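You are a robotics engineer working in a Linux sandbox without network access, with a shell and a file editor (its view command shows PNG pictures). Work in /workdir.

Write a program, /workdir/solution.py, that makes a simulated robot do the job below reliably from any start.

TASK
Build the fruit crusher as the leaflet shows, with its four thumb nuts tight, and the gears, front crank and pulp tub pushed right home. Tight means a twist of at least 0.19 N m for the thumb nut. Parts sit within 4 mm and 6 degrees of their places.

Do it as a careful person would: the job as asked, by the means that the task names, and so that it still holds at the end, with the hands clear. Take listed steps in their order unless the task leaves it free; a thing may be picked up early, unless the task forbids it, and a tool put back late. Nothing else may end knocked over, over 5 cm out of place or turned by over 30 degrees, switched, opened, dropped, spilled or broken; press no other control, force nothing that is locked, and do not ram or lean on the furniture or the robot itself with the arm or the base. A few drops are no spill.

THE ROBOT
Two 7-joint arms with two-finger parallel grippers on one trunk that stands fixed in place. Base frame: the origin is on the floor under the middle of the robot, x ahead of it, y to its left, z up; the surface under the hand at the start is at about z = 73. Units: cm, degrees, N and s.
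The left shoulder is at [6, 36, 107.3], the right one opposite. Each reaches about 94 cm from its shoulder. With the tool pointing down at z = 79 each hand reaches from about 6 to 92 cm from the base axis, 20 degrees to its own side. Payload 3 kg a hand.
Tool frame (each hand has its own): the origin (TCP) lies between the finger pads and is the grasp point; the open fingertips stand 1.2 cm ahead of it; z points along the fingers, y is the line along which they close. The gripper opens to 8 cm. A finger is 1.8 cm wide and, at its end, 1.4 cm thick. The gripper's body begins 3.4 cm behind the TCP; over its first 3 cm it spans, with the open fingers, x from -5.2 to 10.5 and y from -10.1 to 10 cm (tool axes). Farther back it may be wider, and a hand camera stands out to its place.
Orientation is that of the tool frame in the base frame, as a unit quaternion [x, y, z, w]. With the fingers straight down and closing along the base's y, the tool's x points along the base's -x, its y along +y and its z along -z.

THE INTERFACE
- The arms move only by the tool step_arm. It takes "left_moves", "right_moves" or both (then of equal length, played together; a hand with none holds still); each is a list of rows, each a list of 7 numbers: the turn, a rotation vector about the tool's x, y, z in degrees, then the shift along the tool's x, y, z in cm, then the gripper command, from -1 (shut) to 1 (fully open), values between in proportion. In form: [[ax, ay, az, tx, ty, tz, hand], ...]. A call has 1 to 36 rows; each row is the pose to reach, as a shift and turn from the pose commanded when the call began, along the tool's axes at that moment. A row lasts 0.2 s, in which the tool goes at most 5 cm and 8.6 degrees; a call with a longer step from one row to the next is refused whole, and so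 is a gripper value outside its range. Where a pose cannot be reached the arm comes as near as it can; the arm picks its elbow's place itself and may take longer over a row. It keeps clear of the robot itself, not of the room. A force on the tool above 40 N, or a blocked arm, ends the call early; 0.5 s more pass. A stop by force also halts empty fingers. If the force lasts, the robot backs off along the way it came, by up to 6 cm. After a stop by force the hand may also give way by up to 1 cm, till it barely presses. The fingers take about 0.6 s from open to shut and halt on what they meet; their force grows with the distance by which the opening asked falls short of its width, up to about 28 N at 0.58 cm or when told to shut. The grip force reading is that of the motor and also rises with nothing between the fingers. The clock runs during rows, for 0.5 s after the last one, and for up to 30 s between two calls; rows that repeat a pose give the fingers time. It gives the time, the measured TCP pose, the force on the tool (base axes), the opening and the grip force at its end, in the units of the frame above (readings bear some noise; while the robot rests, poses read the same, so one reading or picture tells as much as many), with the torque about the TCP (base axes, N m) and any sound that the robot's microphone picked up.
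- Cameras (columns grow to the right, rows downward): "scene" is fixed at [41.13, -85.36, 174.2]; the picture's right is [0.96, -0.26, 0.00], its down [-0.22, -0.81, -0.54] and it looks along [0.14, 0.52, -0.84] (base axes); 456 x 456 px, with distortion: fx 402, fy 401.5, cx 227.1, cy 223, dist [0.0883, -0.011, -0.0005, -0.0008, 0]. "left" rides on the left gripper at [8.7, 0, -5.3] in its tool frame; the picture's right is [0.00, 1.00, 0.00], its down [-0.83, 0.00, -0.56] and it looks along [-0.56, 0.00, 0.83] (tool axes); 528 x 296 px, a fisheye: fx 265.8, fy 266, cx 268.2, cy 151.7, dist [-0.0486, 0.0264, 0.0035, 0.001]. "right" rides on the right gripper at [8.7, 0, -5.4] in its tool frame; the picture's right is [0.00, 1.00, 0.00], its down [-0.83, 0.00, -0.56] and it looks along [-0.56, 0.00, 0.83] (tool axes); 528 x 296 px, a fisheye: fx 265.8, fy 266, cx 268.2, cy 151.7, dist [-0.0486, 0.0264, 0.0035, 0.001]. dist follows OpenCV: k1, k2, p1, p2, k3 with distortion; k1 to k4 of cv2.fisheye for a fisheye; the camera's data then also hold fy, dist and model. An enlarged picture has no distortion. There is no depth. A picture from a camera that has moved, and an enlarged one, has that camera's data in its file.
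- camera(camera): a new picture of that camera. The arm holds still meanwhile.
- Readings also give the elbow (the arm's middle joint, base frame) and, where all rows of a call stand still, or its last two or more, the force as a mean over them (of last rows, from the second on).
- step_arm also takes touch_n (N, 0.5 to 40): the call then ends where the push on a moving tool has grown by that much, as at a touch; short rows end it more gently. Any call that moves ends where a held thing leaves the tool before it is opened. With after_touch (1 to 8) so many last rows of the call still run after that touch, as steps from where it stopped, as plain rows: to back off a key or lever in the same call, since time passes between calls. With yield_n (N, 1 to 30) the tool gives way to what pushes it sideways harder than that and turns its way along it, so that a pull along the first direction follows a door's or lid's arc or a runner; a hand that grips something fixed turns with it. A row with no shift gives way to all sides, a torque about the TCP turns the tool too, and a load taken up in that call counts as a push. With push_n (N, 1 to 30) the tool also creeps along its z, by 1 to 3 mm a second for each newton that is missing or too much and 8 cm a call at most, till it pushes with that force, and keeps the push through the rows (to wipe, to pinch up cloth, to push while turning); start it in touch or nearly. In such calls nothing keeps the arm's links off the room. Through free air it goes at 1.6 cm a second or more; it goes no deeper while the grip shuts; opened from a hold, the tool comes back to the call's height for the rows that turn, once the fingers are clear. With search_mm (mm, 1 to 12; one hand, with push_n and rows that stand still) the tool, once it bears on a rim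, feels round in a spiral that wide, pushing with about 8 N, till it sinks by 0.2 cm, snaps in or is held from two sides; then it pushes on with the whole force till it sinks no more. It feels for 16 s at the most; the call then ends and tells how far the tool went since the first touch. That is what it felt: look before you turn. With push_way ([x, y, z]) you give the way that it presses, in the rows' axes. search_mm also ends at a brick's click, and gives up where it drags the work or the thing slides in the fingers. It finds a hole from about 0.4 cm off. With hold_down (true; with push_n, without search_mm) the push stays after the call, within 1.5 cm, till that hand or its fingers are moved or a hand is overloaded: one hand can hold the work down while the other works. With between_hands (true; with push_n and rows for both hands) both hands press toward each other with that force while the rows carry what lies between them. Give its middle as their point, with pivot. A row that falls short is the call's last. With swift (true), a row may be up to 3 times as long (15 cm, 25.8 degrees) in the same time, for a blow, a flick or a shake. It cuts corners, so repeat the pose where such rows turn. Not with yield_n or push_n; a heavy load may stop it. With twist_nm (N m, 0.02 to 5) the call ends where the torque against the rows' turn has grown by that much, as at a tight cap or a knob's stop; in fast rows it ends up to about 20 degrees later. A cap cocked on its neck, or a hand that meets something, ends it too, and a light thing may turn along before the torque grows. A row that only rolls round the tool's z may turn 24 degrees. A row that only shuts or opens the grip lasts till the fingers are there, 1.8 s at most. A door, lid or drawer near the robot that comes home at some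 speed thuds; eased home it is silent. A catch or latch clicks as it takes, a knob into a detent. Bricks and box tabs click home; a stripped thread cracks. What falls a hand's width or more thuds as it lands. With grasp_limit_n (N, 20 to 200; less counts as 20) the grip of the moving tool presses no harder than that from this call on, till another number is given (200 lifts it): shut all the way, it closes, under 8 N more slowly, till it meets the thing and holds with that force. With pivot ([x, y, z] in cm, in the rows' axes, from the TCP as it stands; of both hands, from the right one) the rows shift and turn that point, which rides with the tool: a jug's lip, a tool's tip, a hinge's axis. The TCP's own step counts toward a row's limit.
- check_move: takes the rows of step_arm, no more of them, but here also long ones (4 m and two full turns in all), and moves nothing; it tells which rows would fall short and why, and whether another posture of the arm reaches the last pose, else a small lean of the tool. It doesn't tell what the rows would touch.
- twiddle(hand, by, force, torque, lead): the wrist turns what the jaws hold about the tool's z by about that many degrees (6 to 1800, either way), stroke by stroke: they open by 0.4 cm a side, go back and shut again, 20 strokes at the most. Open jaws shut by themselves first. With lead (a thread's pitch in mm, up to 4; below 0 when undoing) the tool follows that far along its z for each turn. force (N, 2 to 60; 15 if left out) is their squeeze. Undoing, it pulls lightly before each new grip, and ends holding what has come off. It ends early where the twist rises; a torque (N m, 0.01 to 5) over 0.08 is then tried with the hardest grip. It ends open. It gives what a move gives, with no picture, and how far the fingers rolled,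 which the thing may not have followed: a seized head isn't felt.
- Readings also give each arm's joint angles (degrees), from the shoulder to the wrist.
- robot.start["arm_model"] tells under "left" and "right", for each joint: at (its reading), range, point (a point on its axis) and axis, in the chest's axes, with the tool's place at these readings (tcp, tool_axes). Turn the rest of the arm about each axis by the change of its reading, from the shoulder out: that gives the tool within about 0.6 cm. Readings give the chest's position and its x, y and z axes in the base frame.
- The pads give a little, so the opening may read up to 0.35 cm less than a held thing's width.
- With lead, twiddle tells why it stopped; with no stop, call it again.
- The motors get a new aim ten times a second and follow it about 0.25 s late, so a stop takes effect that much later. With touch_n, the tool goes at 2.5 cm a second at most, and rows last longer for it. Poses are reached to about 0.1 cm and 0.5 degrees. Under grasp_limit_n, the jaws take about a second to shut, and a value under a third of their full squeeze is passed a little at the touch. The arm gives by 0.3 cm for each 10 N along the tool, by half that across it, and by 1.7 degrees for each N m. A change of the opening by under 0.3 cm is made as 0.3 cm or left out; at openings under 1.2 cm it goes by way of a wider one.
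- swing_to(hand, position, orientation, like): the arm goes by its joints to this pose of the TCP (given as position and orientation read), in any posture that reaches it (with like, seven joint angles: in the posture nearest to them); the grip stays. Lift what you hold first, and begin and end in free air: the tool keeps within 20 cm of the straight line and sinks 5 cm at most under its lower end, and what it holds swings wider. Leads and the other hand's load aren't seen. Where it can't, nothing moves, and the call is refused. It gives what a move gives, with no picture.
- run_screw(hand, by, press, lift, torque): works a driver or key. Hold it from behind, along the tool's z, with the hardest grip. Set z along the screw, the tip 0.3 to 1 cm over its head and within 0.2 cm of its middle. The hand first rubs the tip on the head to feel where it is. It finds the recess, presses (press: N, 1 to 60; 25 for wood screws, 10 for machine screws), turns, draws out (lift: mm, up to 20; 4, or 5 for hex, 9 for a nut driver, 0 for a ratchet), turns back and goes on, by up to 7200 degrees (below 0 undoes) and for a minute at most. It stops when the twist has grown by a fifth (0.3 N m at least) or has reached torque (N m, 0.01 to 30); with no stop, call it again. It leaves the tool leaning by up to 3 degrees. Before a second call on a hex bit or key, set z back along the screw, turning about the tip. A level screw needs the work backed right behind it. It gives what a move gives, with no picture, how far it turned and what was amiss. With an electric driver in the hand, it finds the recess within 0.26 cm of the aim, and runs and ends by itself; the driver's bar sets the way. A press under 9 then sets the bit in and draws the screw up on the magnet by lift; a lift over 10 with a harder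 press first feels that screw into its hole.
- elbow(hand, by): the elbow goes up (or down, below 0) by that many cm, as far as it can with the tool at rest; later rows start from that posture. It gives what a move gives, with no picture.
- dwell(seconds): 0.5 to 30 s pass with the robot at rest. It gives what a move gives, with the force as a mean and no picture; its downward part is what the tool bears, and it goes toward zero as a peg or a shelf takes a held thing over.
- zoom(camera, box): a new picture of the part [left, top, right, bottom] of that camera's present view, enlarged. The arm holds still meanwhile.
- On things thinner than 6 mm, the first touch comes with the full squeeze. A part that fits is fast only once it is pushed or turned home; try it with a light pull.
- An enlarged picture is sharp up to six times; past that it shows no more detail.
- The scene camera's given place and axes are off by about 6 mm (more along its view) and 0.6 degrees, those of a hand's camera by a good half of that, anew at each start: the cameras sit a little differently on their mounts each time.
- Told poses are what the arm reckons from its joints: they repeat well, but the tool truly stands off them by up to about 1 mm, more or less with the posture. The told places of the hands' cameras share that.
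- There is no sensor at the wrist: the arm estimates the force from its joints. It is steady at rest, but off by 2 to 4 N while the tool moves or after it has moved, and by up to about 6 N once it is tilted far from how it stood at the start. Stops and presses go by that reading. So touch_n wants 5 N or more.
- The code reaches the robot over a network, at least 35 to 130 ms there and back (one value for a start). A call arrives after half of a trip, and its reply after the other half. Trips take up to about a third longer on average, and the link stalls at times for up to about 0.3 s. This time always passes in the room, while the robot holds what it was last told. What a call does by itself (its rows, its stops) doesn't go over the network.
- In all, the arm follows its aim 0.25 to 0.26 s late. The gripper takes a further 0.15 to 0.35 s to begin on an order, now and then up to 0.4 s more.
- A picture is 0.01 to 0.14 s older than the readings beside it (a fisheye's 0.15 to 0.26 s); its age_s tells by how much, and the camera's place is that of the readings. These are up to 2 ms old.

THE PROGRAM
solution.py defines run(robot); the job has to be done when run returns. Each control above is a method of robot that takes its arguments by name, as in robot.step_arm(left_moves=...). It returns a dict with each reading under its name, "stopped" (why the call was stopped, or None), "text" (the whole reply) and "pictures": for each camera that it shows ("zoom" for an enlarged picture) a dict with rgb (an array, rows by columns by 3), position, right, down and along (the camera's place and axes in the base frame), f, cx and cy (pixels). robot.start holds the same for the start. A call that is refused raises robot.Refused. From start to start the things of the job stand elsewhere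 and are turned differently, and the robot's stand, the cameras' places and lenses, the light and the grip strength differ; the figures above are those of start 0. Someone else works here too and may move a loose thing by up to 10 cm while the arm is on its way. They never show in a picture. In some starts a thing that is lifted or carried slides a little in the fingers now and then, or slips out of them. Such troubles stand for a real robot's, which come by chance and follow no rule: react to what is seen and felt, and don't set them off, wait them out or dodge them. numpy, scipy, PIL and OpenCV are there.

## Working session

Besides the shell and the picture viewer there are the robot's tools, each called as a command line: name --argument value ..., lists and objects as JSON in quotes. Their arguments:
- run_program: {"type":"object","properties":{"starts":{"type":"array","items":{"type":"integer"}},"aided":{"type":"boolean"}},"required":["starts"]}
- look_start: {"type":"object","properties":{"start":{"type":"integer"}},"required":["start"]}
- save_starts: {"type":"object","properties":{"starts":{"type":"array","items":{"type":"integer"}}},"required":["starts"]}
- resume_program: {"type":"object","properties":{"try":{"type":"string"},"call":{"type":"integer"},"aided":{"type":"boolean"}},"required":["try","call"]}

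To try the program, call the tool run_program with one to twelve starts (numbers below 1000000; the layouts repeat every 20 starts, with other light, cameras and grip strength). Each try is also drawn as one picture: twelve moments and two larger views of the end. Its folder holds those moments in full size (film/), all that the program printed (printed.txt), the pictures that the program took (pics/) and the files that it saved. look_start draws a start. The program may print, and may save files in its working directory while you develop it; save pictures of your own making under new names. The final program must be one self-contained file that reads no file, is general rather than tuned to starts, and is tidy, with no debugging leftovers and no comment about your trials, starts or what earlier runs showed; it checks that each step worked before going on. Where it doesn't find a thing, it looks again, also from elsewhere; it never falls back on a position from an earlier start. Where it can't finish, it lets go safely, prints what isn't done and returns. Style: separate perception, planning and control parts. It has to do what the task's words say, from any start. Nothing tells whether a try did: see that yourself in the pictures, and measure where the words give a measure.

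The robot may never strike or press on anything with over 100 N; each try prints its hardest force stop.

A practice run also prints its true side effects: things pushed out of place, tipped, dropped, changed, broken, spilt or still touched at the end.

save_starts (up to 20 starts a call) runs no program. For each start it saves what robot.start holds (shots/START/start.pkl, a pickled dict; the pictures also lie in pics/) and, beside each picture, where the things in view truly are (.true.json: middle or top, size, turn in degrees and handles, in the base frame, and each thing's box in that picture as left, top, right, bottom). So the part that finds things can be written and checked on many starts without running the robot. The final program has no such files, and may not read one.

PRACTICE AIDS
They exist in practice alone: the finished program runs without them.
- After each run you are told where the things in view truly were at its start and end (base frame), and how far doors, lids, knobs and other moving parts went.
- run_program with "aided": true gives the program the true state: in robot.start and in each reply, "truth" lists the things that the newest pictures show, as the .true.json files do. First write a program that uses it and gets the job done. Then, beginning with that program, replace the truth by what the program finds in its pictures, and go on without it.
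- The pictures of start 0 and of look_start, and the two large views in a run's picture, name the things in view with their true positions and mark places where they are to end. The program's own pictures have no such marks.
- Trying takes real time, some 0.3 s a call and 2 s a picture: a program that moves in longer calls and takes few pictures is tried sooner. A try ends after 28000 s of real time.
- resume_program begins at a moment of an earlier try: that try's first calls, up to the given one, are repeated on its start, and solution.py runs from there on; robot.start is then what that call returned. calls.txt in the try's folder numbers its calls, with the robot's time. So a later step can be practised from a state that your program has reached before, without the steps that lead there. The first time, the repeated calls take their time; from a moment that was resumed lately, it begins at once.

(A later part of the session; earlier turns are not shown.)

```bash
cd /workdir && cat src/00* src/10_geometry.py src/20_models.py 2>/dev/null
```

```text
"""Builds the fruit crusher of the leaflet with a two-armed robot.

The file has six parts: geometry, the kit's models, perception, planning, control and the job.
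Lengths are in cm, angles in degrees and forces in N. A pose is a 4 x 4 matrix.
"""
import collections
import functools
import itertools

import cv2
import numpy as np
from scipy.spatial import ConvexHull
from scipy.spatial.transform import Rotation

# ======================================================================================
# Geometry
# ======================================================================================

X, Y, Z = np.eye(3)


def shift(x=0.0, y=0.0, z=0.0):
    pose = np.eye(4)
    pose[:3, 3] = x, y, z
    return pose


def turn(axis, angle=1.0):
    pose = np.eye(4)
    pose[:3, :3] = cv2.Rodrigues(np.radians(np.asarray(axis, float) * angle))[0]
    return pose


def inverse(pose):
    out = np.eye(4)
    out[:3, :3] = pose[:3, :3].T
    out[:3, 3] = -pose[:3, :3].T @ pose[:3, 3]
    return out


def apply(pose, points):
    return np.asarray(points, float) @ pose[:3, :3].T + pose[:3, 3]


def from_axes(origin, axes):
    pose = shift(*origin)
    pose[:3, :3] = Rotation.from_matrix(np.transpose(axes)).as_matrix()
    return pose


def nudged(pose, twist):
    """The pose after a twist (a shift and a rotation vector) in base axes at its own origin."""
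    out = turn(twist[3:]) @ pose
    out[:3, 3] = pose[:3, 3] + twist[:3]
    return out


def from_twist(twist):
    return shift(*twist[:3]) @ turn(twist[3:])


def to_twist(pose):
    return np.r_[pose[:3, 3], Rotation.from_matrix(pose[:3, :3]).as_rotvec(degrees=True)]


def twist_between(start, goal):
    spin = Rotation.from_matrix(goal[:3, :3] @ start[:3, :3].T)
    return np.r_[goal[:3, 3] - start[:3, 3], spin.as_rotvec(degrees=True)]


def blend(start, goal, fraction):
    return nudged(start, fraction * twist_between(start, goal))


def gap(first, second):
    """The distance and the angle between two poses."""
    twist = twist_between(first, second)
    return np.linalg.norm(twist[:3]), np.linalg.norm(twist[3:])


def heading(direction):
    return np.degrees(np.arctan2(direction[1], direction[0]))


def wrap(angle, period=360.0):
    return (angle + period / 2) % period - period / 2


def unit(vectors):
    return vectors / np.maximum(np.linalg.norm(vectors, axis=-1, keepdims=True), 1e-9)


def box(xs, ys, zs):
    """The corners of a box; each side is a pair of limits or a half width."""
    spans = [(-s, s) if np.isscalar(s) else s for s in (xs, ys, zs)]
    return np.array(list(itertools.product(*spans)), float)


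def ring(radius, z, sides=32, phase=0.0):
    angles = np.radians(phase) + np.arange(sides) * 2 * np.pi / sides
    return np.c_[radius * np.cos(angles), radius * np.sin(angles), np.full(sides, float(z))]


def lathe(*profile, sides=32):
    """The corners of a convex body of revolution about z, from (radius, z) pairs."""
    return np.vstack([ring(radius, z, sides) for radius, z in profile])


def square(half, z):
    return ring(half * np.sqrt(2), z, 4, 45)


class Shape:
    """A rigid thing made of convex solids.

    `marks` are closed loops on its faces, such as the rims of holes, each with its face's normal.
    """

    def __init__(self, solids, marks=(), step=0.25):
        self.solids = [np.asarray(solid, float) for solid in solids]
        self.corners = np.vstack(self.solids)
        self.middle = (self.corners.min(axis=0) + self.corners.max(axis=0)) / 2
        self.radius = np.linalg.norm(self.corners - self.middle, axis=1).max()
        hulls = [ConvexHull(solid) for solid in self.solids]
        faces = [np.unique(hull.equations.round(6) + 0.0, axis=0) for hull in hulls]
        self.planes = np.vstack(faces)
        self.first_plane = np.cumsum([0] + [len(f) for f in faces[:-1]])
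        edges = [edge for hull in hulls for edge in self._hull_edges(hull)]
        self.lines = np.array([edge[:2] for edge in edges])
        samples = self._sample(edges, step)
        samples = samples[self._on_crease(samples)]
        loops = [(a, b, normal, normal) for loop, normal in marks
                 for a, b in zip(loop, np.roll(loop, -1, axis=0))]
        sharp = np.einsum("ij,ij->i", samples[:, 2], samples[:, 3]) < 0.92
        if loops:
            samples = np.vstack([samples, self._sample(loops, step)])
        self.sharp = np.r_[sharp, np.ones(len(samples) - len(sharp), bool)]
        self.points, self.tangents = samples[:, 0], samples[:, 1]
        self.normals = samples[:, 2:]

    @staticmethod
    def _hull_edges(hull):
        for face, neighbours in enumerate(hull.neighbors):
            for corner, other in enumerate(neighbours):
                normals = hull.equations[[face, other], :3]
                if other > face and normals[0] @ normals[1] < 0.9999:
                    yield (*hull.points[np.delete(hull.simplices[face], corner)], *normals)

    @staticmethod
    def _sample(edges, step):
        """Rows of (point, tangent as long as the piece of edge it stands for, two normals)."""
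        rows = []
        for start, end, first, second in edges:
            count = max(1, int(round(np.linalg.norm(end - start) / step)))
            piece = (end - start) / count
            rows += [(start + piece * (k + 0.5), piece, first, second) for k in range(count)]
        return np.array(rows)

    def _on_crease(self, samples):
        """False for edges that lie buried, or flush with a neighbouring solid."""
        points, first, second = samples[:, 0], samples[:, 2], samples[:, 3]
        across, out = unit(first - second) * 0.02, unit(first + second) * 0.02
        filled = sum((self.distance(points + d) < 0).astype(int) for d in (across, -across, out))
        return filled % 2 == 0

    def distance(self, points):
        """A lower bound of each point's distance from the shape, negative inside."""
        heights = points @ self.planes[:, :3].T + self.planes[:, 3]
        return np.maximum.reduceat(heights, self.first_plane, axis=1).min(axis=1)

    def hides(self, eye, points, swell=-0.01):
        """Whether the shape, grown by `swell`, stands between the eye and each point."""
        if not len(points):
            return np.zeros(0, bool)
        heights = points @ self.planes[:, :3].T + self.planes[:, 3] - swell
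        rates = (eye - points) @ self.planes[:, :3].T
        rates[np.abs(rates) < 1e-9] = 1e-9
        crossing = -heights / rates
        enter = np.maximum.reduceat(np.where(rates < 0, crossing, 0), self.first_plane, axis=1)
        leave = np.minimum.reduceat(np.where(rates > 0, crossing, 1), self.first_plane, axis=1)
        return (np.maximum(enter, 0) < np.minimum(leave, 1)).any(axis=1)

    def outline(self, eye):
        """The indices of the edge samples that show from the eye."""
        facing = np.einsum("ijk,ik->ij", self.normals, eye - self.points) > 0
        shown = np.flatnonzero((self.sharp & facing.any(axis=1)) | (facing[:, 0] != facing[:, 1]))
        return shown[~self.hides(eye, self.points[shown])]


# ======================================================================================
# The kit and the hand
# ======================================================================================
# The frame's own axes: x from its open front to its back, y to the left, z up from the table.
# Shafts lie along y, with their square ends toward -y.

SIGNS = (1, -1)
TABLE_Z = 73.0
ALONG_Y = turn(X, -90)
BOARD_TOP, NOTCH_FLOOR, WALL_TOP, SEAT_TOP, STUD_TOP, RIM_TOP = 1.6, 9.9, 12.5, 14.5, 14.9, 15.2
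WALL_Y, SHAFT_X, SHAFT_Z, STUD_X = 5.6, 2.6, 11.55, 8.5
BODY_Y, SHOULDER_Y, SHAFT_END_Y = 4.25, -7.0, -10.4


def chamfered(xs, ys, zs, cut):
    """A box with its top edges cut off."""
    corners = box(xs, ys, (zs[0], zs[1] - cut))
    low, high = corners.min(axis=0) + cut, corners.max(axis=0) - cut
    return np.vstack([corners, box((low[0], high[0]), (low[1], high[1]), zs[1:])])


def frame_shape():
    solids = [box(10.98, 9.96, (0, BOARD_TOP)), box((6.65, 7.45), 4.7, (BOARD_TOP, 2.87))]
    for side in SIGNS:
        wall = (side * 4.7, side * 6.5)
        solids.append(box(9.8, wall, (BOARD_TOP, NOTCH_FLOOR)))
        solids += [chamfered(span, wall, (NOTCH_FLOOR, WALL_TOP), 0.15)
                   for span in ((-9.8, -3.9), 1.3, (3.9, 9.8))]
        solids.append(box((side * 5.5, side * 6.7), 4.6, (7.55, SEAT_TOP)))
        solids.append(chamfered((side * 6.25, side * 6.7), 4.6, (SEAT_TOP, RIM_TOP), 0.1))
        for end in SIGNS:
            solids.append(chamfered((end * 5.5, end * 6.25), (side * 4.3, side * 4.6),
                                    (SEAT_TOP, RIM_TOP), 0.1))
            solids.append(lathe((0.385, WALL_TOP), (0.385, STUD_TOP - 0.09), (0.295, STUD_TOP),
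                                sides=16) + [end * STUD_X, side * WALL_Y, 0])
    return Shape(solids)


def block_shape():
    solids = [box(0.7, 0.95, (0, 1.0))]
    for side in SIGNS:
        solids.append(np.vstack([box((side * 0.7, side * 1.25), 1.25, (0, 2.4)),
                                 box((side * 0.9, side * 1.25), 1.25, (2.6,))]))
        solids += [box((side * 1.25, side * 1.65), (end * 0.951, end * 1.25), (0, 2.6))
                   for end in SIGNS]
    return Shape([solid - [0, 0, 1.3] for solid in solids], step=0.12)


def roller_shape():
    wave = ((2.478, 0.03), (2.465, 0.086), (2.436, 0.149), (2.36, 0.248), (2.07, 0.53))
    ridge = np.vstack([box((x,), half, BODY_Y) for x, half in wave])
    solids = [lathe((2.18, -BODY_Y), (2.18, BODY_Y), sides=36)]
    solids += [apply(turn(Z, 30 * k), ridge) for k in range(12)]
    return Shape([apply(ALONG_Y, solid) for solid in solids] + shaft_solids(7.0), step=0.25)


def shaft_solids(far_end):
    end = np.vstack([square(0.455, SHOULDER_Y), square(0.455, SHAFT_END_Y + 0.12),
                     square(0.335, SHAFT_END_Y)])
    return [apply(ALONG_Y, lathe((0.65, SHOULDER_Y), (0.65, far_end), sides=24)), apply(ALONG_Y, end)]


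def bar_shape():
    holes = [(ring(0.5, face * 0.49, 20) + [end * STUD_X, 0, 0], face * Z)
             for end in SIGNS for face in SIGNS]
    return Shape([box(9.7, 0.84, 0.49)], holes, step=0.2)


def nut_shape():
    return Shape([lathe((0.785, -1.6), (0.785, 0.2)), lathe((1.32, 0.2), (1.32, 1.6))],
                 [(ring(0.45, face * 1.6, 20), face * Z) for face in SIGNS], step=0.15)


def gear_shape():
    tooth = np.vstack([box((1.97, 2.52), 0.285, 0.55), box((2.95,), 0.115, 0.55),
                       box((1.97, 2.95), 0.02, 0.695)])
    solids = [lathe((2.07, -0.695), (2.07, 0.695), sides=36)]
    solids += [apply(turn(Z, 30 * k), tooth) for k in range(12)]
    mouths = [(apply(ALONG_Y, square(0.595, face * 0.695)), face * Y) for face in SIGNS]
    return Shape([apply(ALONG_Y, solid) for solid in solids], mouths, step=0.17)


def crank_shape():
    """The origin is the socket's mouth; the arm lies along x."""
    handle = lathe((0.79, -2.9), (1.07, -3.38), (1.07, -7.42), (0.79, -7.9), sides=24)
    return Shape([apply(ALONG_Y, lathe((1.095, -2.9), (1.095, 0))),
                  box((0, 7.78), (-2.9, -2.35), 0.65), apply(ALONG_Y, handle) + [7, 0, 0]],
                 [(apply(ALONG_Y, square(0.595, 0)), Y)], step=0.15)


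def hopper_shape():
    levels = [(6.15, 4.2, 0), (6.15, 4.2, 1.2), (7.5, 7, 6.2), (7.5, 7, 7.8)]
    solids = []
    for tier, side in itertools.product(zip(levels, levels[1:]), SIGNS):
        solids.append(np.vstack([box((side * (x - 0.3), side * x), y, (z,)) for x, y, z in tier]))
        solids.append(np.vstack([box(x - 0.3, (side * (y - 0.3), side * y), (z,))
                                 for x, y, z in tier]))
    return Shape(solids)


def tub_shape():
    solids = [box(6.4, 4.3, (0, 0.3)), box((-10, -6.4), 1.2, (2.75, 4.4))]
    for side in SIGNS:
        solids += [box(6.4, (side * 4, side * 4.3), (0.3, 5)),
                   box((side * 6.1, side * 6.4), 4, (0.3, 5))]
    return Shape(solids)


def roller_rack_shape():
    solids = [box(7.38, 7.4, (0, 0.78))]
    for side in SIGNS:
        rail = (side * 4.92, side * 6.12)
        solids.append(box(6.9, rail, (0.78, 3)))
        solids += [box(span, rail, (3, 3.95)) for span in ((-6.9, -4.95), 3.48, (4.95, 6.9))]
    return Shape(solids, step=0.4)


def gear_rack_shape():
    solids = [box(3.95, 4.92, (0, 1.18))]
    for middle, side in itertools.product((2.7, -2.7), SIGNS):
        solids += [box(3.18, (middle + side * 0.86, middle + side * 1.22), (1.18, 2.6)),
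                   box((side * 2.83, side * 3.18), (middle - 0.86, middle + 0.86), (1.18, 2.6))]
    return Shape(solids, step=0.3)


def leaflet_shape():
    """The origin is the middle of the lower edge; the marks are the frames round the drawings."""
    slope = turn(Y, -60.6)
    panels = [(0.85, 27.3, 20.2, -20.2), (9.75, 18.6, 20.2, -20.2), (9.75, 27.3, 0, -10.1),
              (0.85, 27.3, 20.2, 10.1)]
    marks = [(apply(slope, box(panel[:2], panel[2:], (0,))[[0, 1, 3, 2]]), slope[:3, 2])
             for panel in panels]
    return Shape([np.vstack([box((15.7,), 21.1, (0,)), apply(slope, box((0, 30.5), 21.1, (0,)))])],
                 marks, step=0.8)


def pad_shape():
    """The black pad of the finger on the tool's +y side."""
    depth = (0.005, 0.95)
    return Shape([np.vstack([box(0.878, depth, (-0.53, 0.98)), box(0.75, depth, (1.08,)),
                             box(0.51, depth, (1.21,))])], step=0.08)


def finger_shape():
    """The finger on the tool's +y side, with its pad's face at y = 0."""
    return Shape([np.vstack([box(0.88, (0, 1.5), (-0.6, 0.9)), box(0.58, (0, 1.5), (1.2,))]),
                  np.vstack([box(0.9, (0.75, 1.7), (-0.6,)), box(1.05, (1.8, 2.65), (-2.2,))]),
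                  box(1.05, (1.1, 2.65), (-3.4, -2.2))], step=0.3)


def palm_shape():
    return Shape([np.vstack([box(1.7, 10.1, (-3.4, -10.3)), box(2.1, 5, (-3.4,)),
                             box(3.2, 4, (-8, -10.3))])], step=0.8)


def wrist_shape():
    """The wrist, and the camera and plug that stand out from it, in the tool's frame."""
    return Shape([box((6.9, 10.8), 1.5, (-4.6, -8.7)), box((3, 8), 1, (-7, -11)),
                  box((-5.2, -2.5), 2.2, (-4.1, -8.4)),
                  lathe((4.6, -10.3), (8.8, -12), (8.8, -15), (5.5, -17), (5.5, -29), sides=12)],
                 step=0.8)


SHAPES = {"frame": frame_shape(), "block": block_shape(), "roller": roller_shape(),
          "bar": bar_shape(), "nut": nut_shape(), "gear": gear_shape(), "crank": crank_shape(),
          "hopper": hopper_shape(), "tub": tub_shape(), "roller rack": roller_rack_shape(),
          "gear rack": gear_rack_shape(), "leaflet": leaflet_shape()}
SHAFT, PAD = Shape(shaft_solids(-BODY_Y), step=0.07), pad_shape()
FINGER, PALM, WRIST = finger_shape(), palm_shape(), wrist_shape()
RACK_LOADS = {
    "roller rack": [("roller", shift(side * 4.22, 0, 3.65) @ turn(Y, side * 7.5))
                    for side in SIGNS],
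    "gear rack": [("gear", shift(0, side * 2.7, 4.07) @ turn(Y, -15)) for side in SIGNS]}
COUNTS = {"leaflet": 1, "roller rack": 1, "gear rack": 1, "hopper": 1, "tub": 1, "bar": 2,
          "crank": 1, "block": 4, "nut": 4}
POINTING_DOWN = turn(Y, 180)


def hand_bodies(tool, opening):
    """The hand as (shape, pose) pairs."""
    return [(FINGER, tool @ shift(y=opening / 2)),
            (FINGER, tool @ turn(Z, 180) @ shift(y=opening / 2)), (PALM, tool), (WRIST, tool)]
```

```bash
cd /workdir && cat src/30_view.py src/32_fit.py src/34_scene.py
```

```text
# ======================================================================================
# Perception
# ======================================================================================

class View:
    """An undistorted picture from a hand camera, with the tool's pose and opening at the time.

    `told` is the camera's given pose and `pose` the one in use.
    """

    def __init__(self, picture, tool, opening):
        self.rgb = np.asarray(picture["rgb"])
        self.focal = float(picture["f"])
        self.centre = np.array([picture["cx"], picture["cy"]], float)
        self.size = np.array(self.rgb.shape[1::-1])
        self.told = from_axes(picture["position"], [picture[k] for k in ("right", "down", "along")])
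        self.pose, self.tool, self.opening = self.told, tool, opening
        self.screens = hand_bodies(tool, opening)[:3]
        tone = np.sqrt(self.rgb.astype(np.float32) + 8) * 16
        self.tone = cv2.GaussianBlur(tone, (0, 0), 0.8)

    def corrected(self, offset):
        """The camera's pose if it sits off its given mount by this twist, in the tool's axes."""
        return nudged(self.told, (np.reshape(offset, (2, 3)) @ self.tool[:3, :3].T).ravel())

    @property
    def eye(self):
        return self.pose[:3, 3]

    def scale_at(self, shape, pose):
        """Pixels to the cm at a body's middle."""
        return self.focal / np.linalg.norm(apply(pose, shape.middle) - self.eye)

    def project(self, points):
        local = apply(inverse(self.pose), points)
        return local[..., :2] / np.maximum(local[..., 2:], 1e-3) * self.focal + self.centre

    def shows(self, pixels, margin=3):
        return ((pixels >= margin) & (pixels <= self.size - 1 - margin)).all(axis=-1)

    def on_level(self, pixels, z):
        """Where the rays through these pixels meet the level z."""
        flat = (np.asarray(pixels, float) - self.centre) / self.focal
        rays = np.concatenate([flat, np.ones_like(flat[..., :1])], axis=-1) @ self.pose[:3, :3].T
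        return self.eye + rays * (z - self.eye[2]) / rays[..., 2:]

    def in_sight(self, points, others, swell):
        """Whether each point is hidden neither by the hand nor by one of the other bodies."""
        free = np.ones(len(points), bool)
        rays = unit(points - self.eye)
        for shape, pose in [*self.screens, *others]:
            aside = np.linalg.norm(np.cross(rays, apply(pose, shape.middle) - self.eye), axis=1)
            near = free & (aside < shape.radius + swell)
            if near.any():
                back = inverse(pose)
                free[near] = ~shape.hides(apply(back, self.eye), apply(back, points[near]), swell)
        return free

    def edges_of(self, shape, pose, others=()):
        """The shape's visible edge samples: indices, pixels, unit normals and lengths in pixels."""
        index = shape.outline(apply(inverse(pose), self.eye))
        index = index[self.shows(self.project(apply(pose, shape.points[index])))]
        index = index[self.in_sight(apply(pose, shape.points[index]), others, 0.03)]
        pixels = self.project(apply(pose, shape.points[index]))
        along = self.project(apply(pose, shape.points[index] + shape.tangents[index])) - pixels
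        return index, pixels, unit(along)[:, ::-1] * [1, -1], np.linalg.norm(along, axis=1)

    def steps_across(self, pixels, normals, reach):
        """The colour steps along each normal: their offsets in pixels and their strengths."""
        ticks = np.arange(-reach - 2, reach + 3)
        line = pixels[:, None] + normals[:, None] * ticks[:, None]
        side = (normals[:, ::-1] * [1, -1])[:, None] * 2
        rails = [cv2.remap(self.tone, (line + k * side).astype(np.float32), None,
                           cv2.INTER_LINEAR, borderMode=cv2.BORDER_REPLICATE) for k in (-1, 0, 1)]
        mean = sum(rails) / 3
        slope = np.linalg.norm(mean[:, 2:] - mean[:, :-2], axis=2) / 2
        skew = np.linalg.norm(rails[2] - rails[0], axis=2)[:, 2:-2] / 4
        before, here, after = slope[:, :-2], slope[:, 1:-1], slope[:, 2:]
        peak = (here >= before) & (here > after) & (here > 1.3) & (skew < 0.45 * here + 0.3)
        nudge = (before - after) / np.minimum(2 * (before - 2 * here + after), -1e-6)
        return ticks[2:-2] + np.clip(nudge, -0.5, 0.5), here * peak

    def nearest_steps(self, pixels, normals, reach):
        """For each normal, the offset of the likeliest step and how far to trust it (0 to 1)."""
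        offsets, strengths = self.steps_across(pixels, normals, int(np.ceil(reach)))
        trust = strengths / (strengths + 4)
        best = np.argmax(trust * np.exp(-(offsets / reach) ** 2), axis=1)
        rows = np.arange(len(pixels))
        return offsets[rows, best], trust[rows, best]

    def edge_distances(self):
        """For each of twelve directions, the distance in pixels to an edge that runs that way."""
        dx, dy = (cv2.Sobel(self.tone, cv2.CV_32F, *order) for order in ((1, 0), (0, 1)))
        xx, yy, xy = ((a * b).sum(axis=2) for a, b in ((dx, dx), (dy, dy), (dx, dy)))
        strength = np.sqrt(xx + yy)
        normal = np.arctan2(cv2.blur(2 * xy, (3, 3)), cv2.blur(xx - yy, (3, 3))) / 2
        floor = max(14.0, 2.2 * float(np.median(strength)))
        edges = cv2.Canny((strength * np.cos(normal)).astype(np.int16),
                          (strength * np.sin(normal)).astype(np.int16),
                          floor, 2 * floor, L2gradient=True) > 0
        maps = []
        for direction in range(0, 180, 15):
            alike = np.abs(wrap(np.degrees(normal) + 90 - direction, 180)) < 18
            maps.append(cv2.distanceTransform((~(edges & alike)).astype(np.uint8), cv2.DIST_L2, 3))
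        return np.array(maps)

    def segments(self):
        """The picture's straight edges, as pairs of pixels."""
        finder = cv2.createLineSegmentDetector()
        found = [finder.detect(np.ascontiguousarray(self.rgb[..., channel]))[0]
                 for channel in (0, 2)]
        ends = np.vstack([np.zeros((0, 1, 4)), *(f for f in found if f is not None)])
        return ends.reshape(-1, 2, 2)

    def colours(self):
        """Masks of the kit's colours; bare metal and white plastic count as pale."""
        smooth = cv2.GaussianBlur(self.rgb, (0, 0), 1.0)
        red, green, blue = np.log(smooth.astype(np.float32) + 6).transpose(2, 0, 1)
        masks = {"green": green - red > 0.25, "warm": red - blue > 0.8}
        masks["pale"] = ~masks["green"] & ~masks["warm"]
        masks["dark"] = masks["pale"] & (green < np.percentile(green, 70) - 0.35)
        return masks

    def patches(self, colour):
        """The middle pixels of the patches of a colour, largest first."""
        _, _, sizes, middles = cv2.connectedComponentsWithStats(self.colours[colour].astype(np.uint8))
        return middles[1:][np.argsort(-sizes[1:, cv2.CC_STAT_AREA])]

    def coloured(self, colour, pixels):
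        column, row = np.moveaxis(np.clip(np.rint(pixels), 0, self.size - 1).astype(int), -1, 0)
        return self.colours[colour][row, column] & self.shows(pixels, 0)

    def rate(self, shape, index, poses, tolerance):
        """For each pose, the share of these edge samples that fall near a like edge."""
        local = (inverse(self.pose) @ poses).astype(np.float32)
        spin = local[:, :3, :3].transpose(0, 2, 1)
        points = shape.points[index].astype(np.float32) @ spin + local[:, None, :3, 3]
        tangents = shape.tangents[index].astype(np.float32) @ spin
        flat = points[..., :2] / np.maximum(points[..., 2:], 0.1)
        along = tangents[..., :2] - flat * tangents[..., 2:]
        pixels = flat * self.focal + self.centre
        column, row = np.moveaxis(np.clip(np.rint(pixels), 0, self.size - 1).astype(int), -1, 0)
        direction = np.rint(np.arctan2(along[..., 1], along[..., 0]) * 12 / np.pi).astype(int) % 12
        near = np.maximum(0, 1 - self.edge_distances[direction, row, column] / tolerance)
        weights = np.linalg.norm(along, axis=2)
        return (near * weights * self.shows(pixels, 0)).sum(axis=1) / weights.sum(axis=1)


def thinned(index, most):
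    return index[np.linspace(0, len(index) - 1, min(most, len(index))).astype(int)]


def align(sightings, slack, reaches=(6, 4, 3, 2)):
    """The unknowns that lay model edges best on picture edges.

    A sighting is (view, shape, others, place): `place` maps the unknowns to the poses of the
    camera and the shape, and `others` may hide it. `slack` is each unknown's expected size.
    """
    slack = np.asarray(slack, float)
    unknowns = np.zeros(len(slack))
    for reach in reaches:
        matches = []
        for view, shape, others, place in sightings:
            view.pose, pose = place(unknowns * slack)
            index, pixels, normals, lengths = view.edges_of(shape, pose, others)
            if len(index):
                offsets, trust = view.nearest_steps(pixels, normals, reach)
                weights = trust * np.minimum(lengths, 12) / 15
                matches.append((view, place, shape.points[index], normals,
                                pixels + normals * offsets[:, None],
                                weights * min(1, 60 / (weights.sum() + 1e-9))))
        for _ in range(3):
            normal, right = np.eye(len(slack)), -unknowns
            for view, place, points, normals, targets, weights in matches:
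                trials = [place(u * slack) for u in [unknowns, *(unknowns + 1e-3 * np.eye(len(slack)))]]
                local = np.array([apply(inverse(camera) @ pose, points) for camera, pose in trials])
                pixels = local[..., :2] / local[..., 2:] * view.focal + view.centre
                misses = ((pixels - targets) * normals).sum(axis=2)
                noise = np.hypot(0.4, 0.015 * view.focal / local[0, :, 2])
                weight = weights / (1 + (misses[0] / (0.35 * reach)) ** 2) / noise ** 2
                slopes = (misses[1:] - misses[0]) / 1e-3
                normal = normal + (slopes * weight) @ slopes.T
                right = right - (slopes * weight) @ misses[0]
            unknowns = unknowns + np.linalg.solve(normal, right)
    for view, _, _, place in sightings:
        view.pose = place(unknowns * slack)[0]
    return unknowns * slack


def support(views, shape, pose, others=()):
    """The share of the shape's visible edges that the pictures bear out.

    Edges count in three groups by direction, so that one long line doesn't pass for a thing.
    """
    found, total = np.zeros(3), np.full(3, 1e-6)
    for view in views:
        index, pixels, normals, lengths = view.edges_of(shape, pose, others)
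        if len(index):
            close = max(1.2, 0.035 * view.scale_at(shape, pose))
            offsets, trust = view.nearest_steps(pixels, normals, close + 1)
            group = np.abs(shape.tangents[index]).argmax(axis=1)
            borne = (np.abs(offsets) < close) * np.minimum(1, trust / 0.45)
            found += np.bincount(group, lengths * borne, 3)
            total += np.bincount(group, lengths, 3)
    mean = np.exp(np.average(np.log(found / total + 0.03), weights=total ** 0.5)) - 0.03
    return mean * min(1, total.sum() / 40)


def fit(views, shape, pose, slack, others=(), pivot=None, reaches=(6, 4, 3, 2)):
    """Refines a pose that is already right to a few pixels. Returns it with its support.

    `slack` tells how far the pose may shift along, and turn about, the axes of `pivot`.
    """
    pivot = shift(*pose[:3, 3]) if pivot is None else pivot
    rest = inverse(pivot) @ pose

    def place(camera):
        return lambda twist: (camera, pivot @ from_twist(twist) @ rest)

    twist = align([(view, shape, others, place(view.pose)) for view in views], slack, reaches)
    found = pivot @ from_twist(twist) @ rest
    return found, support(views, shape, found, others)


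def search(views, shape, pose, slack, others=(), pivot=None):
    """Finds a pose that may be off by two or three times `slack`. Returns it with its support."""
    slack = np.asarray(slack, float)
    pivot = shift(*pose[:3, 3]) if pivot is None else pivot
    rest = inverse(pivot) @ pose
    results = [fit(views, shape, pose, slack, others, pivot)]
    seen = [(view, thinned(index, 160)) for view in views
            if len(index := view.edges_of(shape, pose, others)[0]) > 10]
    if not seen:
        return results[0]
    random = np.random.default_rng(0)
    spread = max(slack[:3].max(), 0.6 * shape.radius * np.radians(slack[3:].max()))
    leaders = np.zeros((1, 6))
    for scale, count in ((1, 1500), (0.35, 700), (0.12, 500), (0.04, 300)):
        twists = np.resize(leaders, (count, 6)) + random.normal(size=(count, 6)) * slack * scale
        twists[:len(leaders)] = leaders
        moves = np.tile(np.eye(4), (count, 1, 1))
        moves[:, :3, :3] = Rotation.from_rotvec(twists[:, 3:], degrees=True).as_matrix()
        moves[:, :3, 3] = twists[:, :3]
        rating = sum(view.rate(shape, index, pivot @ moves @ rest,
                               2 + 0.5 * spread * scale * view.scale_at(shape, pose))
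                     for view, index in seen)
        leaders = distinct(twists[np.argsort(-rating)[:200]], slack * max(scale / 2, 0.15),
                           count // 50)
    for moved in (pivot @ from_twist(twist) for twist in leaders[:2]):
        results.append(fit(views, shape, moved @ rest, slack, others, moved))
    return max(results, key=lambda result: result[1])


def distinct(rows, spacing, most):
    """The first rows that differ from all earlier ones by more than `spacing` in some column."""
    kept = rows[:1]
    for row in rows[1:]:
        if len(kept) < most and (np.abs(kept - row) > spacing).any(axis=1).all():
            kept = np.vstack([kept, row])
    return kept


def calibrate(frame_views, pad_views, frame):
    """A hand camera's offset from its given mount, and the frame's pose.

    The finger pads, seen at known openings, fix the camera's place; the frame, seen from
    several sides, fixes its direction.
    """
    view = pad_views[-1]
    pair = Shape([apply(inverse(view.tool) @ pose, PAD.corners) for _, pose in view.screens[:2]],
                 step=0.1)
    pads = [(view, pose) for view in pad_views for _, pose in view.screens[:2]]
    for view in pad_views:
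        view.screens = []
    seen = search([view], pair, view.tool, [0.3] * 3 + [0.01] * 3)[0]
    first = np.r_[apply(inverse(seen), view.tool[:3, 3]), 0, 0, 0]
    for view in frame_views:
        view.pose = view.corrected(first)
    frame = search(frame_views, SHAPES["frame"], frame, [0.4, 0.4, 0.3, 0.01, 0.01, 0.5])[0]

    def pad_place(view, pose):
        return lambda x: (view.corrected(first + x[:6]), pose)

    def frame_place(view, own):
        return lambda x: (view.corrected(first + x[:6] + x[own:own + 6]), nudged(frame, x[6:12]))

    sightings = [(view, PAD, (), pad_place(view, pose)) for view, pose in pads]
    sightings += [(view, SHAPES["frame"], (), frame_place(view, 12 + 6 * k))
                  for k, view in enumerate(frame_views)]
    slack = [0.2] * 3 + [0.4] * 3 + [0.5, 0.5, 0.5, 0.02, 0.02, 1]
    found = align(sightings, slack + ([0.05] * 3 + [0.06] * 3) * len(frame_views), (8, 6, 4, 3, 2))
    calibrate.found = found  #D
    return first + found[:6], nudged(frame, found[6:12])


COLOURS = {"frame": "green", "crank": "green", "block": "warm", "gear": "warm", "nut": "dark",
           "gear rack": "warm"}
SURE = 0.45
ON_TABLE = np.array([0.3, 0.3, 0.05, 0.1, 0.1, 4])
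SNUG, SLIPPED = [0.12, 0.1, 0.12, 0.5, 1.5, 0.5], [0.4, 0.1, 0.4, 1, 12, 1]


class Finder:
    """Finds things of one kind that rest on a level surface in a given attitude."""

    def __init__(self, kind, attitude=np.eye(4)):
        self.kind, self.colour = kind, COLOURS.get(kind, "pale")
        self.shape = SHAPES[kind]
        if kind in RACK_LOADS:
            self.shape = Shape(self.shape.solids + [apply(pose, solid) for load, pose in RACK_LOADS[kind]
                                                    for solid in SHAPES[load].solids], step=0.5)
        self.rest = shift(z=-apply(attitude, self.shape.corners)[:, 2].min()) @ attitude
        above = apply(inverse(self.rest), [0, 0, 50])
        self.index = thinned(self.shape.outline(above), 140)
        middles = np.array([solid.mean(axis=0) for solid in self.shape.solids])
        spots = np.vstack([(solid + middle) / 2 for solid, middle in zip(self.shape.solids, middles)])
        self.spots = apply(self.rest, spots[thinned(np.arange(len(spots)), 30)])
        lines = self.shape.lines[~self.shape.hides(above, self.shape.lines.mean(axis=1))]
        lines = apply(self.rest, lines)
        lines = lines[np.abs(lines[:, 0, 2] - lines[:, 1, 2]) < 0.05]
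        lines = lines[np.argsort(-np.linalg.norm(lines[:, 0] - lines[:, 1], axis=1)
                                 - 0.01 * lines[:, 0, 2], kind="stable")]
        self.lines = distinct(lines.reshape(-1, 6), 0.25, 10).reshape(-1, 2, 3)
        self.round = kind == "nut" and abs(attitude[2, 2]) > 0.99

    def _along_segments(self, view, level):
        """Rows of (x, y, yaw) that lay a long edge of the model on a straight edge of the picture."""
        guesses = []
        for line in self.lines:
            ends = view.on_level(view.segments, level + line[0, 2])[..., :2]
            share = np.linalg.norm(ends[:, 1] - ends[:, 0], axis=1) / np.linalg.norm(line[1] - line[0])
            ends = ends[(share > 0.22) & (share < 1.15)] @ [1, 1j]
            own = line[:, :2] @ [1, 1j]
            for pair, end in itertools.product((ends, ends[:, ::-1]), (0, 1)):
                yaw = np.angle((pair[:, 1] - pair[:, 0]) / (own[1] - own[0]))
                origin = pair[:, end] - own[end] * np.exp(1j * yaw)
                guesses.append(np.c_[origin.real, origin.imag, np.degrees(yaw)])
        return np.vstack(guesses)

    def _on_colour(self, view, level, others, scale):
        """Rows of (x, y, yaw) on patches of the thing's colour that nothing known accounts for."""
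        stride = max(2, int(0.14 * self.shape.radius * scale))
        patches = cv2.morphologyEx(view.colours[self.colour].astype(np.uint8), cv2.MORPH_CLOSE,
                                   np.ones((int(1.2 * scale) | 1,) * 2, np.uint8))
        pixels = np.argwhere(patches[::stride, ::stride])[:, ::-1] * stride
        places = view.on_level(pixels, level + self.rest[2, 3])
        places = places[unclaimed(view, places, others)]
        yaws = [0] if self.round else np.arange(0, 360, 12)
        return np.c_[np.repeat(places[:, :2], len(yaws), axis=0), np.tile(yaws, len(places))]

    def _poses(self, guesses, level):
        poses = np.tile(np.eye(4), (len(guesses), 1, 1))
        poses[:, :3, :3] = Rotation.from_euler("z", guesses[:, 2:], degrees=True).as_matrix()
        poses[:, :2, 3], poses[:, 2, 3] = guesses[:, :2], level
        return poses

    def find(self, view, level, others, most):
        """(pose, support) of the best matches in a picture."""
        scale = view.focal / (view.eye[2] - level)
        if self.shape.radius > 4:
            guesses = self._along_segments(view, level)
        else:
            guesses = self._on_colour(view, level, others, scale)
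        guesses = guesses[thinned(np.arange(len(guesses)), 30000)]
        if not len(guesses):
            return []
        poses = self._poses(guesses, level)
        spots = self.spots @ poses[:, :3, :3].transpose(0, 2, 1) + poses[:, None, :3, 3]
        likely = view.coloured(self.colour, view.project(spots)).mean(axis=1) > 0.3
        likely[likely] = unclaimed(view, spots[likely].mean(axis=1), others)
        guesses, poses = guesses[likely], poses[likely] @ self.rest
        if not len(guesses):
            return []
        rating = view.rate(self.shape, self.index, poses, 2 + 0.3 * scale)
        order = np.argsort(-rating)[:400]
        found = []
        for *_, k in distinct(np.c_[guesses[order, :2], order], [1.2, 1.2, np.inf], most):
            if rating[int(k)] > 0.3:
                found.append(search([view], self.shape, poses[int(k)], ON_TABLE, others))
        return found


def unclaimed(view, points, others):
    """Whether each point is in plain sight, with no known thing round it or right behind it."""
    return view.in_sight(points + unit(points - view.eye), others, 0.2)


def overlap(first, second):
    """Whether two bodies share a good part of the smaller one's ground."""
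    grounds = [cv2.convexHull(apply(pose, shape.corners)[:, :2].astype(np.float32))
               for shape, pose in (first, second)]
    return cv2.intersectConvexConvex(*grounds)[0] > 0.25 * min(map(cv2.contourArea, grounds))


class Thing:
    def __init__(self, kind, pose):
        self.kind, self.shape, self.pose = kind, SHAPES[kind], pose
        self.fitted = kind == "frame"

    @property
    def middle(self):
        return apply(self.pose, self.shape.middle)


class Scene:
    """What the robot believes to stand where."""

    def __init__(self):
        self.level = TABLE_Z
        self.things = []

    @property
    def frame(self):
        return self.things[0].pose

    def move_frame(self, pose):
        """Takes a fresh measure of the frame; all that is fitted goes with it."""
        change = pose @ inverse(self.frame)
        for thing in self.things:
            if thing.fitted:
                thing.pose = from_twist(to_twist(change @ thing.pose))

    def loose(self, kind):
        return [thing for thing in self.things if thing.kind == kind and not thing.fitted]

    def bodies(self, *without):
        return [(thing.shape, thing.pose) for thing in self.things if thing not in without]

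    def sightings(self, views, finder, most):
        """(pose, support) of things that the views bear out and nothing known accounts for."""
        known, shape = self.bodies(), finder.shape

        def best_apart(results, least, count):
            kept = []
            for pose, rating in sorted(results, key=lambda result: -result[1]):
                rivals = known + [(shape, other) for other, _ in kept]
                if rating > least and not any(overlap((shape, pose), rival) for rival in rivals):
                    kept.append((pose, rating))
            return kept[:count]

        def in_all_views(pose):
            lengths = np.array([view.edges_of(shape, pose, known)[3].sum() for view in views])
            fits = [(fit([view], shape, pose, ON_TABLE / 2, known, reaches=(4, 2)), length ** 2)
                    for view, length in zip(views, lengths) if length >= 0.4 * lengths.max()]
            mean = np.average([[*twist_between(pose, found), rating] for (found, rating), _ in fits],
                              axis=0, weights=[weight for _, weight in fits])
            return nudged(pose, mean[:6]), mean[6]

        glimpses = [result for view in views
                    for result in finder.find(view, self.level, known, most + 2)]
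        checked = [in_all_views(pose) for pose, _ in best_apart(glimpses, 0.35, most + 4)]
        note('sightings', finder.kind, [(p[:2, 3].round(1).tolist(), round(float(r), 2)) for p, r in checked])  #D
        return best_apart(checked, 0.4, most)

    def take_stock(self, views):
        """Adds the things of the kit that the views show. Returns the kinds still missing."""
        missing = []
        for kind, count in COUNTS.items():
            wanted = count - sum(thing.kind == kind for thing in self.things)
            found = self.sightings(views, Finder(kind), wanted) if wanted else []
            for pose, _ in found:
                self.things.append(Thing(kind, pose))
                self.things += [Thing(load, pose @ place) for load, place in RACK_LOADS.get(kind, ())]
            if len(found) < wanted:
                missing.append(kind)
        return missing
```

```bash
cd /workdir && cat src/40_kin.py src/42_plan.py src/50_control.py
```

```text
# ======================================================================================
# Planning
# ======================================================================================

class Kinematics:
    """One arm's joints, for telling beforehand which poses it reaches with room to spare."""

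    def __init__(self, model, chest):
        self.at = np.array(model["at"], float)
        self.low, self.high = np.array(model["range"], float).T
        self.points = apply(chest, model["point"])
        self.axes = unit(np.array(model["axis"]) @ chest[:3, :3].T)
        tool = shift(*model["tcp"])
        tool[:3, :3] = Rotation.from_matrix(np.array(model["tool_axes"]).T).as_matrix()
        self.tool = chest @ tool
        self.shoulder = self.points[0]

    def forward(self, joints):
        """Tool poses, and each joint's point and axis, for rows of joint angles."""
        chain = np.tile(np.eye(4), (len(joints), 1, 1))
        points, axes = [], []
        for point, axis, angles in zip(self.points, self.axes, np.radians(joints - self.at).T):
            points.append(chain[:, :3, :3] @ point + chain[:, :3, 3])
            axes.append(chain[:, :3, :3] @ axis)
            link = np.tile(np.eye(4), (len(joints), 1, 1))
            link[:, :3, :3] = Rotation.from_rotvec(np.outer(angles, axis)).as_matrix()
            link[:, :3, 3] = point - link[:, :3, :3] @ point
            chain = chain @ link
        return chain @ self.tool, np.stack(points, 1), np.stack(axes, 1)

    def bearing(self, point):
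        return heading(np.asarray(point)[:2] - self.shoulder[:2])

    def solve(self, targets):
        """Elbow-up joint angles for each pose, and their room in degrees (below 0: not reached)."""
        targets = np.array(targets)
        joints = np.tile([0, 10, 0, 115, 0, 60, 0.0], (len(targets), 1))
        wrists = targets[:, :3, 3] - 20 * targets[:, :3, 2]
        joints[:, 0] = self.axes[0, 2] * np.array([self.bearing(wrist) for wrist in wrists])
        poses, _, axes = self.forward(joints)
        rest = Rotation.from_matrix(targets[:, :3, :3] @ poses[:, :3, :3].transpose(0, 2, 1))
        joints[:, 6] = np.einsum("ij,ij->i", rest.as_rotvec(degrees=True), axes[:, 6])
        ease = np.array([1, 1, 0.15, 1, 1, 1, 1])
        for _ in range(25):
            poses, points, axes = self.forward(joints)
            spin = Rotation.from_matrix(targets[:, :3, :3] @ poses[:, :3, :3].transpose(0, 2, 1))
            error = np.c_[(targets[:, :3, 3] - poses[:, :3, 3]) / 30, spin.as_rotvec()]
            levers = np.cross(axes, poses[:, None, :3, 3] - points) / 30
            jacobian = np.concatenate([levers, axes], axis=2) * ease[:, None]
            normal = jacobian.transpose(0, 2, 1) @ jacobian + 0.004 * np.eye(6)
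            step = np.degrees(jacobian @ np.linalg.solve(normal, error[..., None]))[..., 0] * ease
            joints += step * np.minimum(1, 20 / (np.abs(step).max(axis=1, keepdims=True) + 1e-9))
            joints[:, :6] = np.clip(joints[:, :6], self.low[:6], self.high[:6])
        middle = (self.low[6] + self.high[6]) / 2
        joints[:, 6] = middle + wrap(joints[:, 6] - middle)
        room = np.minimum(joints - self.low, self.high - joints)
        room[:, 3] = np.minimum(3 * room[:, 3], joints[:, 3] - 35)
        room[:, 6] -= 15
        return joints, np.where(np.abs(error).max(axis=1) < 0.01, room.min(axis=1), -99)


def bounds(shape, pose):
    corners = apply(pose, shape.corners)
    return corners.min(axis=0), corners.max(axis=0)


class Obstacles:
    """The table and what stands on it, as (shape, pose) pairs."""

    def __init__(self, level, bodies):
        self.level = level
        self.bodies = [(shape, pose, *bounds(shape, pose), apply(pose, shape.points))
                       for shape, pose in bodies]

    def clearance(self, movers, enough=3.0, table=True):
        """The least distance of the moving bodies from the obstacles, up to `enough`."""
        least = enough
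        for shape, pose in movers:
            low, high = bounds(shape, pose)
            if table:
                least = min(least, low[2] - self.level)
            own = apply(pose, shape.points)
            for other, place, other_low, other_high, points in self.bodies:
                margin = max(least, 0)
                start = np.maximum(low, other_low) - margin
                end = np.minimum(high, other_high) + margin
                if (start > end).any():
                    continue
                for solid, at, probes in ((other, place, own), (shape, pose, points)):
                    probes = probes[((probes > start) & (probes < end)).all(axis=1)]
                    if len(probes):
                        least = min(least, solid.distance(apply(inverse(at), probes)).min())
        return least


def route(kinematics, joints, start, goal, movers, obstacles, margin=2.5):
    """Poses that lead up, across as the joints go, and down, no higher than obstacles demand.

    `movers` gives the hand's bodies, with its load, at a tool pose.
    """
    final = kinematics.solve([goal])[0][0]
    count = 2 + int(max(gap(start, goal)[0] / 2.5, np.abs(final - joints)[3:].max() / 10))
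    fractions = np.linspace(0, 1, count)
    swing = kinematics.forward(np.linspace(joints, final, count))[0]
    first, last = twist_between(swing[0], start), twist_between(swing[-1], goal)
    across = [nudged(pose, first + part * (last - first)) for pose, part in zip(swing, fractions)]
    for pose, z in zip(across, np.linspace(start[2, 3], goal[2, 3], count)):
        pose[2, 3] = z

    def raised(pose):
        return shift(z=max(0, height - pose[2, 3])) @ pose

    height = min(start[2, 3], goal[2, 3])
    for pose in across:
        while obstacles.clearance(movers(raised(pose)), margin) < margin:
            height = max(height, pose[2, 3]) + 1
    return [raised(pose) for pose in across] + [goal]


def viewpoints(arm, obstacles, target, distance, yaw, lean):
    """Clear, reachable tool poses that aim the camera at a point, nearest to the wish first."""
    lens = apply(arm.mount, [0, 0, distance])
    changes = sorted(itertools.product(range(-90, 91, 30), range(-40, 41, 10)),
                     key=lambda change: abs(change[0]) + 2 * abs(change[1]))
    poses = [shift(*target) @ turn(Z, yaw + swing) @ turn(Y, lean + tip) @ POINTING_DOWN @ shift(*-lens)
             for swing, tip in changes if -35 <= lean + tip <= 45]
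    for pose, room in zip(poses, arm.kinematics.solve(poses)[1]):
        if room > 8 and obstacles.clearance(hand_bodies(pose, 8)) >= 3:
            yield pose


def hold(point, yaw, lean=0):
    """The tool's pose from above with the middle of its pads at a point.

    At yaw 0 the jaws close along y and the camera is toward -x; `lean` raises the camera.
    """
    return shift(*point) @ turn(Z, yaw) @ turn(Y, lean) @ POINTING_DOWN @ shift(z=-PAD_MIDDLE)


Grip = collections.namedtuple("Grip", "pose width")
Move = collections.namedtuple("Move", "cost thing arm grip symmetry goal")

PAD_MIDDLE, HOVER, SPARE_OPENING, TALLEST = 0.33, 7.5, 1.2, 27.0
STATIONS = {"right": [(-10, -8), (-8, -36), (14, -38), (24, -24), (16, -4)],
            "left": [(16, 20), (14, 46), (-8, 46), (-8, 20)]}
HALF_TURNS = [np.eye(4), turn(Z, 180)]
QUARTER_ROLLS = [turn(Y, angle) for angle in range(0, 360, 90)]
SYMMETRIES = {
    "block": HALF_TURNS, "hopper": HALF_TURNS, "crank": [np.eye(4)], "tub": [np.eye(4)],
    "roller": [roll @ turn(Y, play) for roll in QUARTER_ROLLS for play in (0, 7.5, -7.5)],
    "bar": [half @ turn(X, angle) for half in HALF_TURNS for angle in (0, 180)],
    "gear": [half @ roll for half in HALF_TURNS for roll in QUARTER_ROLLS],
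    "nut": [turn(Z, angle) for angle in range(0, 360, 30)]}
FITTING_GRIPS = {
    "block": [Grip(hold((0, 0, 0.57), yaw), 2.5) for yaw in (0, 180)],
    "roller": [Grip(hold((0, -8.35, 0), 90, -18), 0.9)],
    "bar": [Grip(hold((0, 0, 0.66), yaw), 1.68) for yaw in (0, 180)],
    "nut": [Grip(hold((0, 0, 1.35), yaw), 2.64) for yaw in range(0, 360, 30)],
    "gear": [Grip(turn(Y, roll) @ hold((0, 0, 1.75), yaw), 1.39)
             for roll in (0, 15, -15) for yaw in (0, 180)],
    "crank": [Grip(hold((0, -1.25, 0.1), 90), 2.19)],
    "hopper": [Grip(hold((x, y, 7.2), yaw + 90 * (y == 0), lean), 0.3)
               for x, y in ((0, 6.85), (0, -6.85), (7.35, 0), (-7.35, 0))
               for yaw in (0, 180) for lean in (0, 20)],
    "tub": [Grip(hold((-8.9, 0, 3.6), 0, lean), 2.4) for lean in (-10, -20, -30)]}

HANG = 60


def way_out(kind, pose):
    """The poses through which a part is lifted.

    A roller held by its square is too heavy to stay level, so it is swung up to hang.
    """
    if kind != "roller":
        return [shift(z=5) @ pose]
    support = shift(0, 6.1, -0.65)
    swing = [shift(z=tilt / HANG) @ pose @ support @ turn(X, -tilt) @ inverse(support)
             for tilt in np.linspace(0, HANG, 7)[1:]]
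    return swing + [shift(z=4) @ swing[-1]]


class Planner:
    """Chooses which arm takes which part, and how."""

    def __init__(self, scene, arms):
        self.scene, self.arms = scene, arms

    @staticmethod
    def _strain(arm, paths):
        """For each list of tool poses, a cost for nearness to the arm's limits; inf if beyond."""
        room = arm.kinematics.solve([pose for path in paths for pose in path])[1]
        room = room.reshape(len(paths), -1).min(axis=1)
        return np.where(room > 2, (1 - np.minimum(room, 30) / 30) ** 2 * 2, np.inf)

    def moves(self, thing, pose, goals, grips):
        """The ways of taking a part from a pose to a goal, cheapest first.

        A goal is a list of the part's poses on its way in; it is let go at the last one.
        """
        obstacles = Obstacles(self.scene.level, self.scene.bodies(thing))
        symmetries = SYMMETRIES[thing.kind]
        picks = {(g, s): [pose @ symmetry @ grip.pose @ shift(z=-back) for back in (0, 3, HOVER)]
                 + [way_out(thing.kind, pose @ symmetry)[-1] @ grip.pose]
                 for (g, grip), (s, symmetry) in itertools.product(enumerate(grips), enumerate(symmetries))
                 if (pose @ symmetry @ grip.pose)[2, 2] < -0.6}
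        puts = {(g, k): [step @ grips[g].pose for step in goal]
                for g in {g for g, _ in picks} for k, goal in enumerate(goals)}
        if not picks or not puts:
            return []

        @functools.cache
        def tightness(picking, g, k):
            spare, least = (SPARE_OPENING, 0.15) if picking else (0.3, 0.0)
            bodies = [body for tool in (picks if picking else puts)[g, k]
                      for body in hand_bodies(tool, grips[g].width + spare)]
            lowest = min(bounds(*body)[0][2] - (body[0] is not FINGER) * 0.5 for body in bodies)
            room = obstacles.clearance(bodies, 1.0, table=False)
            return 2 * (1 - room) if room > least and lowest > self.scene.level else np.inf

        rough = []
        for arm in self.arms:
            pick_strain = dict(zip(picks, self._strain(arm, list(picks.values()))))
            put_strain = dict(zip(puts, self._strain(arm, list(puts.values()))))
            for (g, s), k in itertools.product(picks, range(len(goals))):
                first, last = picks[g, s][0], puts[g, k][-1]
                distance, angle = gap(first, last)
                cost = (pick_strain[g, s] + put_strain[g, k] + distance / 100 + angle / 400
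                        + 3 * (2 + first[2, 2] + last[2, 2]))
                if np.isfinite(cost):
                    rough.append((cost, g, s, k, arm))
        found = []
        for cost, g, s, k, arm in sorted(rough, key=lambda row: row[0]):
            if found and cost > min(move.cost for move in found):
                break
            cost += tightness(True, g, s)
            if np.isfinite(cost) and np.isfinite(cost := cost + tightness(False, g, k)):
                found.append(Move(cost, thing, arm, grips[g], symmetries[s], goals[k]))
        return sorted(found, key=lambda move: move.cost)

    def to_seat(self, kind, way_in):
        """The move that brings a loose part to its seat, or None; far-off parts go first."""
        moves = [move for thing in self.scene.loose(kind)
                 for move in self.moves(thing, thing.pose, [way_in], FITTING_GRIPS[kind])[:1]]
        return min(moves, key=lambda move: move.cost - move.thing.middle[1] / 8, default=None)


# ======================================================================================
# Control
# ======================================================================================

class Setback(Exception):
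    """A step went wrong in a way that another attempt may mend."""


class Arm:
    """One arm with its gripper and camera."""

    ROW_CM, ROW_DEGREES, ROWS_PER_CALL = 4.8, 8.2, 20

    def __init__(self, robot, side):
        self.robot, self.side = robot, side
        start = robot.start
        chest = from_axes(start["chest position"], start["chest axes"])
        self.kinematics = Kinematics(start["arm_model"][side], chest)
        self.read(start)
        self.lens = {key: start["pictures"][side][key] for key in ("f", "cx", "cy")}
        self.mount = inverse(self.tool) @ View(start["pictures"][side], self.tool, self.opening).told
        self.correction = np.zeros(6)
        self.jaws = min(8.0, self.opening)

    def read(self, reply):
        self.tool = shift(*reply[f"{self.side}_position"])
        self.tool[:3, :3] = Rotation.from_quat(reply[f"{self.side}_orientation"]).as_matrix()
        self.force = np.array(reply[f"{self.side}_force"], float)
        self.opening = float(reply[f"{self.side}_gripper_width"])
        self.joints = np.array(reply[f"{self.side}_joint angles"], float)
        self.stopped = reply["stopped"]
        return reply

    def play(self, poses, **options):
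        """Runs one row for each pose."""
        rows = [[*np.roll(to_twist(inverse(self.tool) @ pose), 3).tolist(), self.jaws / 4 - 1]
                for pose in poses]
        return self.read(self.robot.step_arm(**{f"{self.side}_moves": rows}, **options))

    def paced(self, waypoints, pace):
        """One pose a row along the waypoints, easing in and out; `pace` 1 is full speed."""
        points = [self.tool, *waypoints]
        legs = [max(np.divide(gap(a, b), (self.ROW_CM, self.ROW_DEGREES))) + 1e-6
                for a, b in zip(points, points[1:])]
        ends = np.cumsum(legs)
        count = int(np.ceil(ends[-1] / pace + 1.5))
        steps = np.minimum(1, 0.4 * np.minimum(np.arange(count) + 1, count - np.arange(count)))
        poses = []
        for reached in np.cumsum(steps) / steps.sum() * ends[-1]:
            leg = min(np.searchsorted(ends, reached), len(legs) - 1)
            poses.append(blend(points[leg + 1], points[leg], (ends[leg] - reached) / legs[leg]))
        return poses

    def follow(self, waypoints, pace=1.0):
        """Moves through free air."""
        poses = self.paced(waypoints, pace) + [waypoints[-1]]
        for part in np.array_split(poses, -(-len(poses) // self.ROWS_PER_CALL)):
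            self.play(part)
            distance, angle = gap(self.tool, part[-1])
            if self.stopped or distance > 0.5 or angle > 2:
                raise Setback(f"the {self.side} arm fell short: {self.stopped}")

    def creep(self, waypoints, speed=1.0, touch=10):
        """Moves at `speed` cm/s until it meets `touch` newtons. Tells whether it got through."""
        poses = []
        for start, goal in zip([self.tool, *waypoints], waypoints):
            distance, angle = gap(start, goal)
            count = int(np.clip(np.ceil(max(distance, angle / 8) / (0.2 * speed)),
                                1, 36 // len(waypoints)))
            poses += [blend(start, goal, (k + 1) / count) for k in range(count)]
        self.play(poses, touch_n=touch)
        return not self.stopped

    def set_jaws(self, opening):
        self.jaws = float(np.clip(opening, 0, 8))
        self.play([self.tool])

    def raise_elbow(self):
        self.read(self.robot.elbow(hand=self.side, by=30))

    def picture(self, point, radius):
        """An enlarged view of a ball about the point."""
        local = apply(inverse(self.tool @ self.mount), point)
        off_axis = np.arctan2(np.linalg.norm(local[:2]), local[2])
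        column, row = unit(local[:2]) * off_axis * self.lens["f"] + [self.lens["cx"], self.lens["cy"]]
        half = np.clip(np.arctan2(radius, np.linalg.norm(local)) * self.lens["f"], 44, 205)
        column, row = np.clip(column, half + 1, 527 - half), np.clip(row, 9, 287)
        area = [float(v) for v in (column - half, row - 8, column + half, row + 8)]
        self.read(self.robot.dwell(seconds=0.5))
        reply = self.robot.zoom(camera=self.side, box=area)
        view = View(reply["pictures"]["zoom"], self.tool, self.opening)
        view.pose = view.corrected(self.correction)
        keep_view(self, view)  #D
        return view
```

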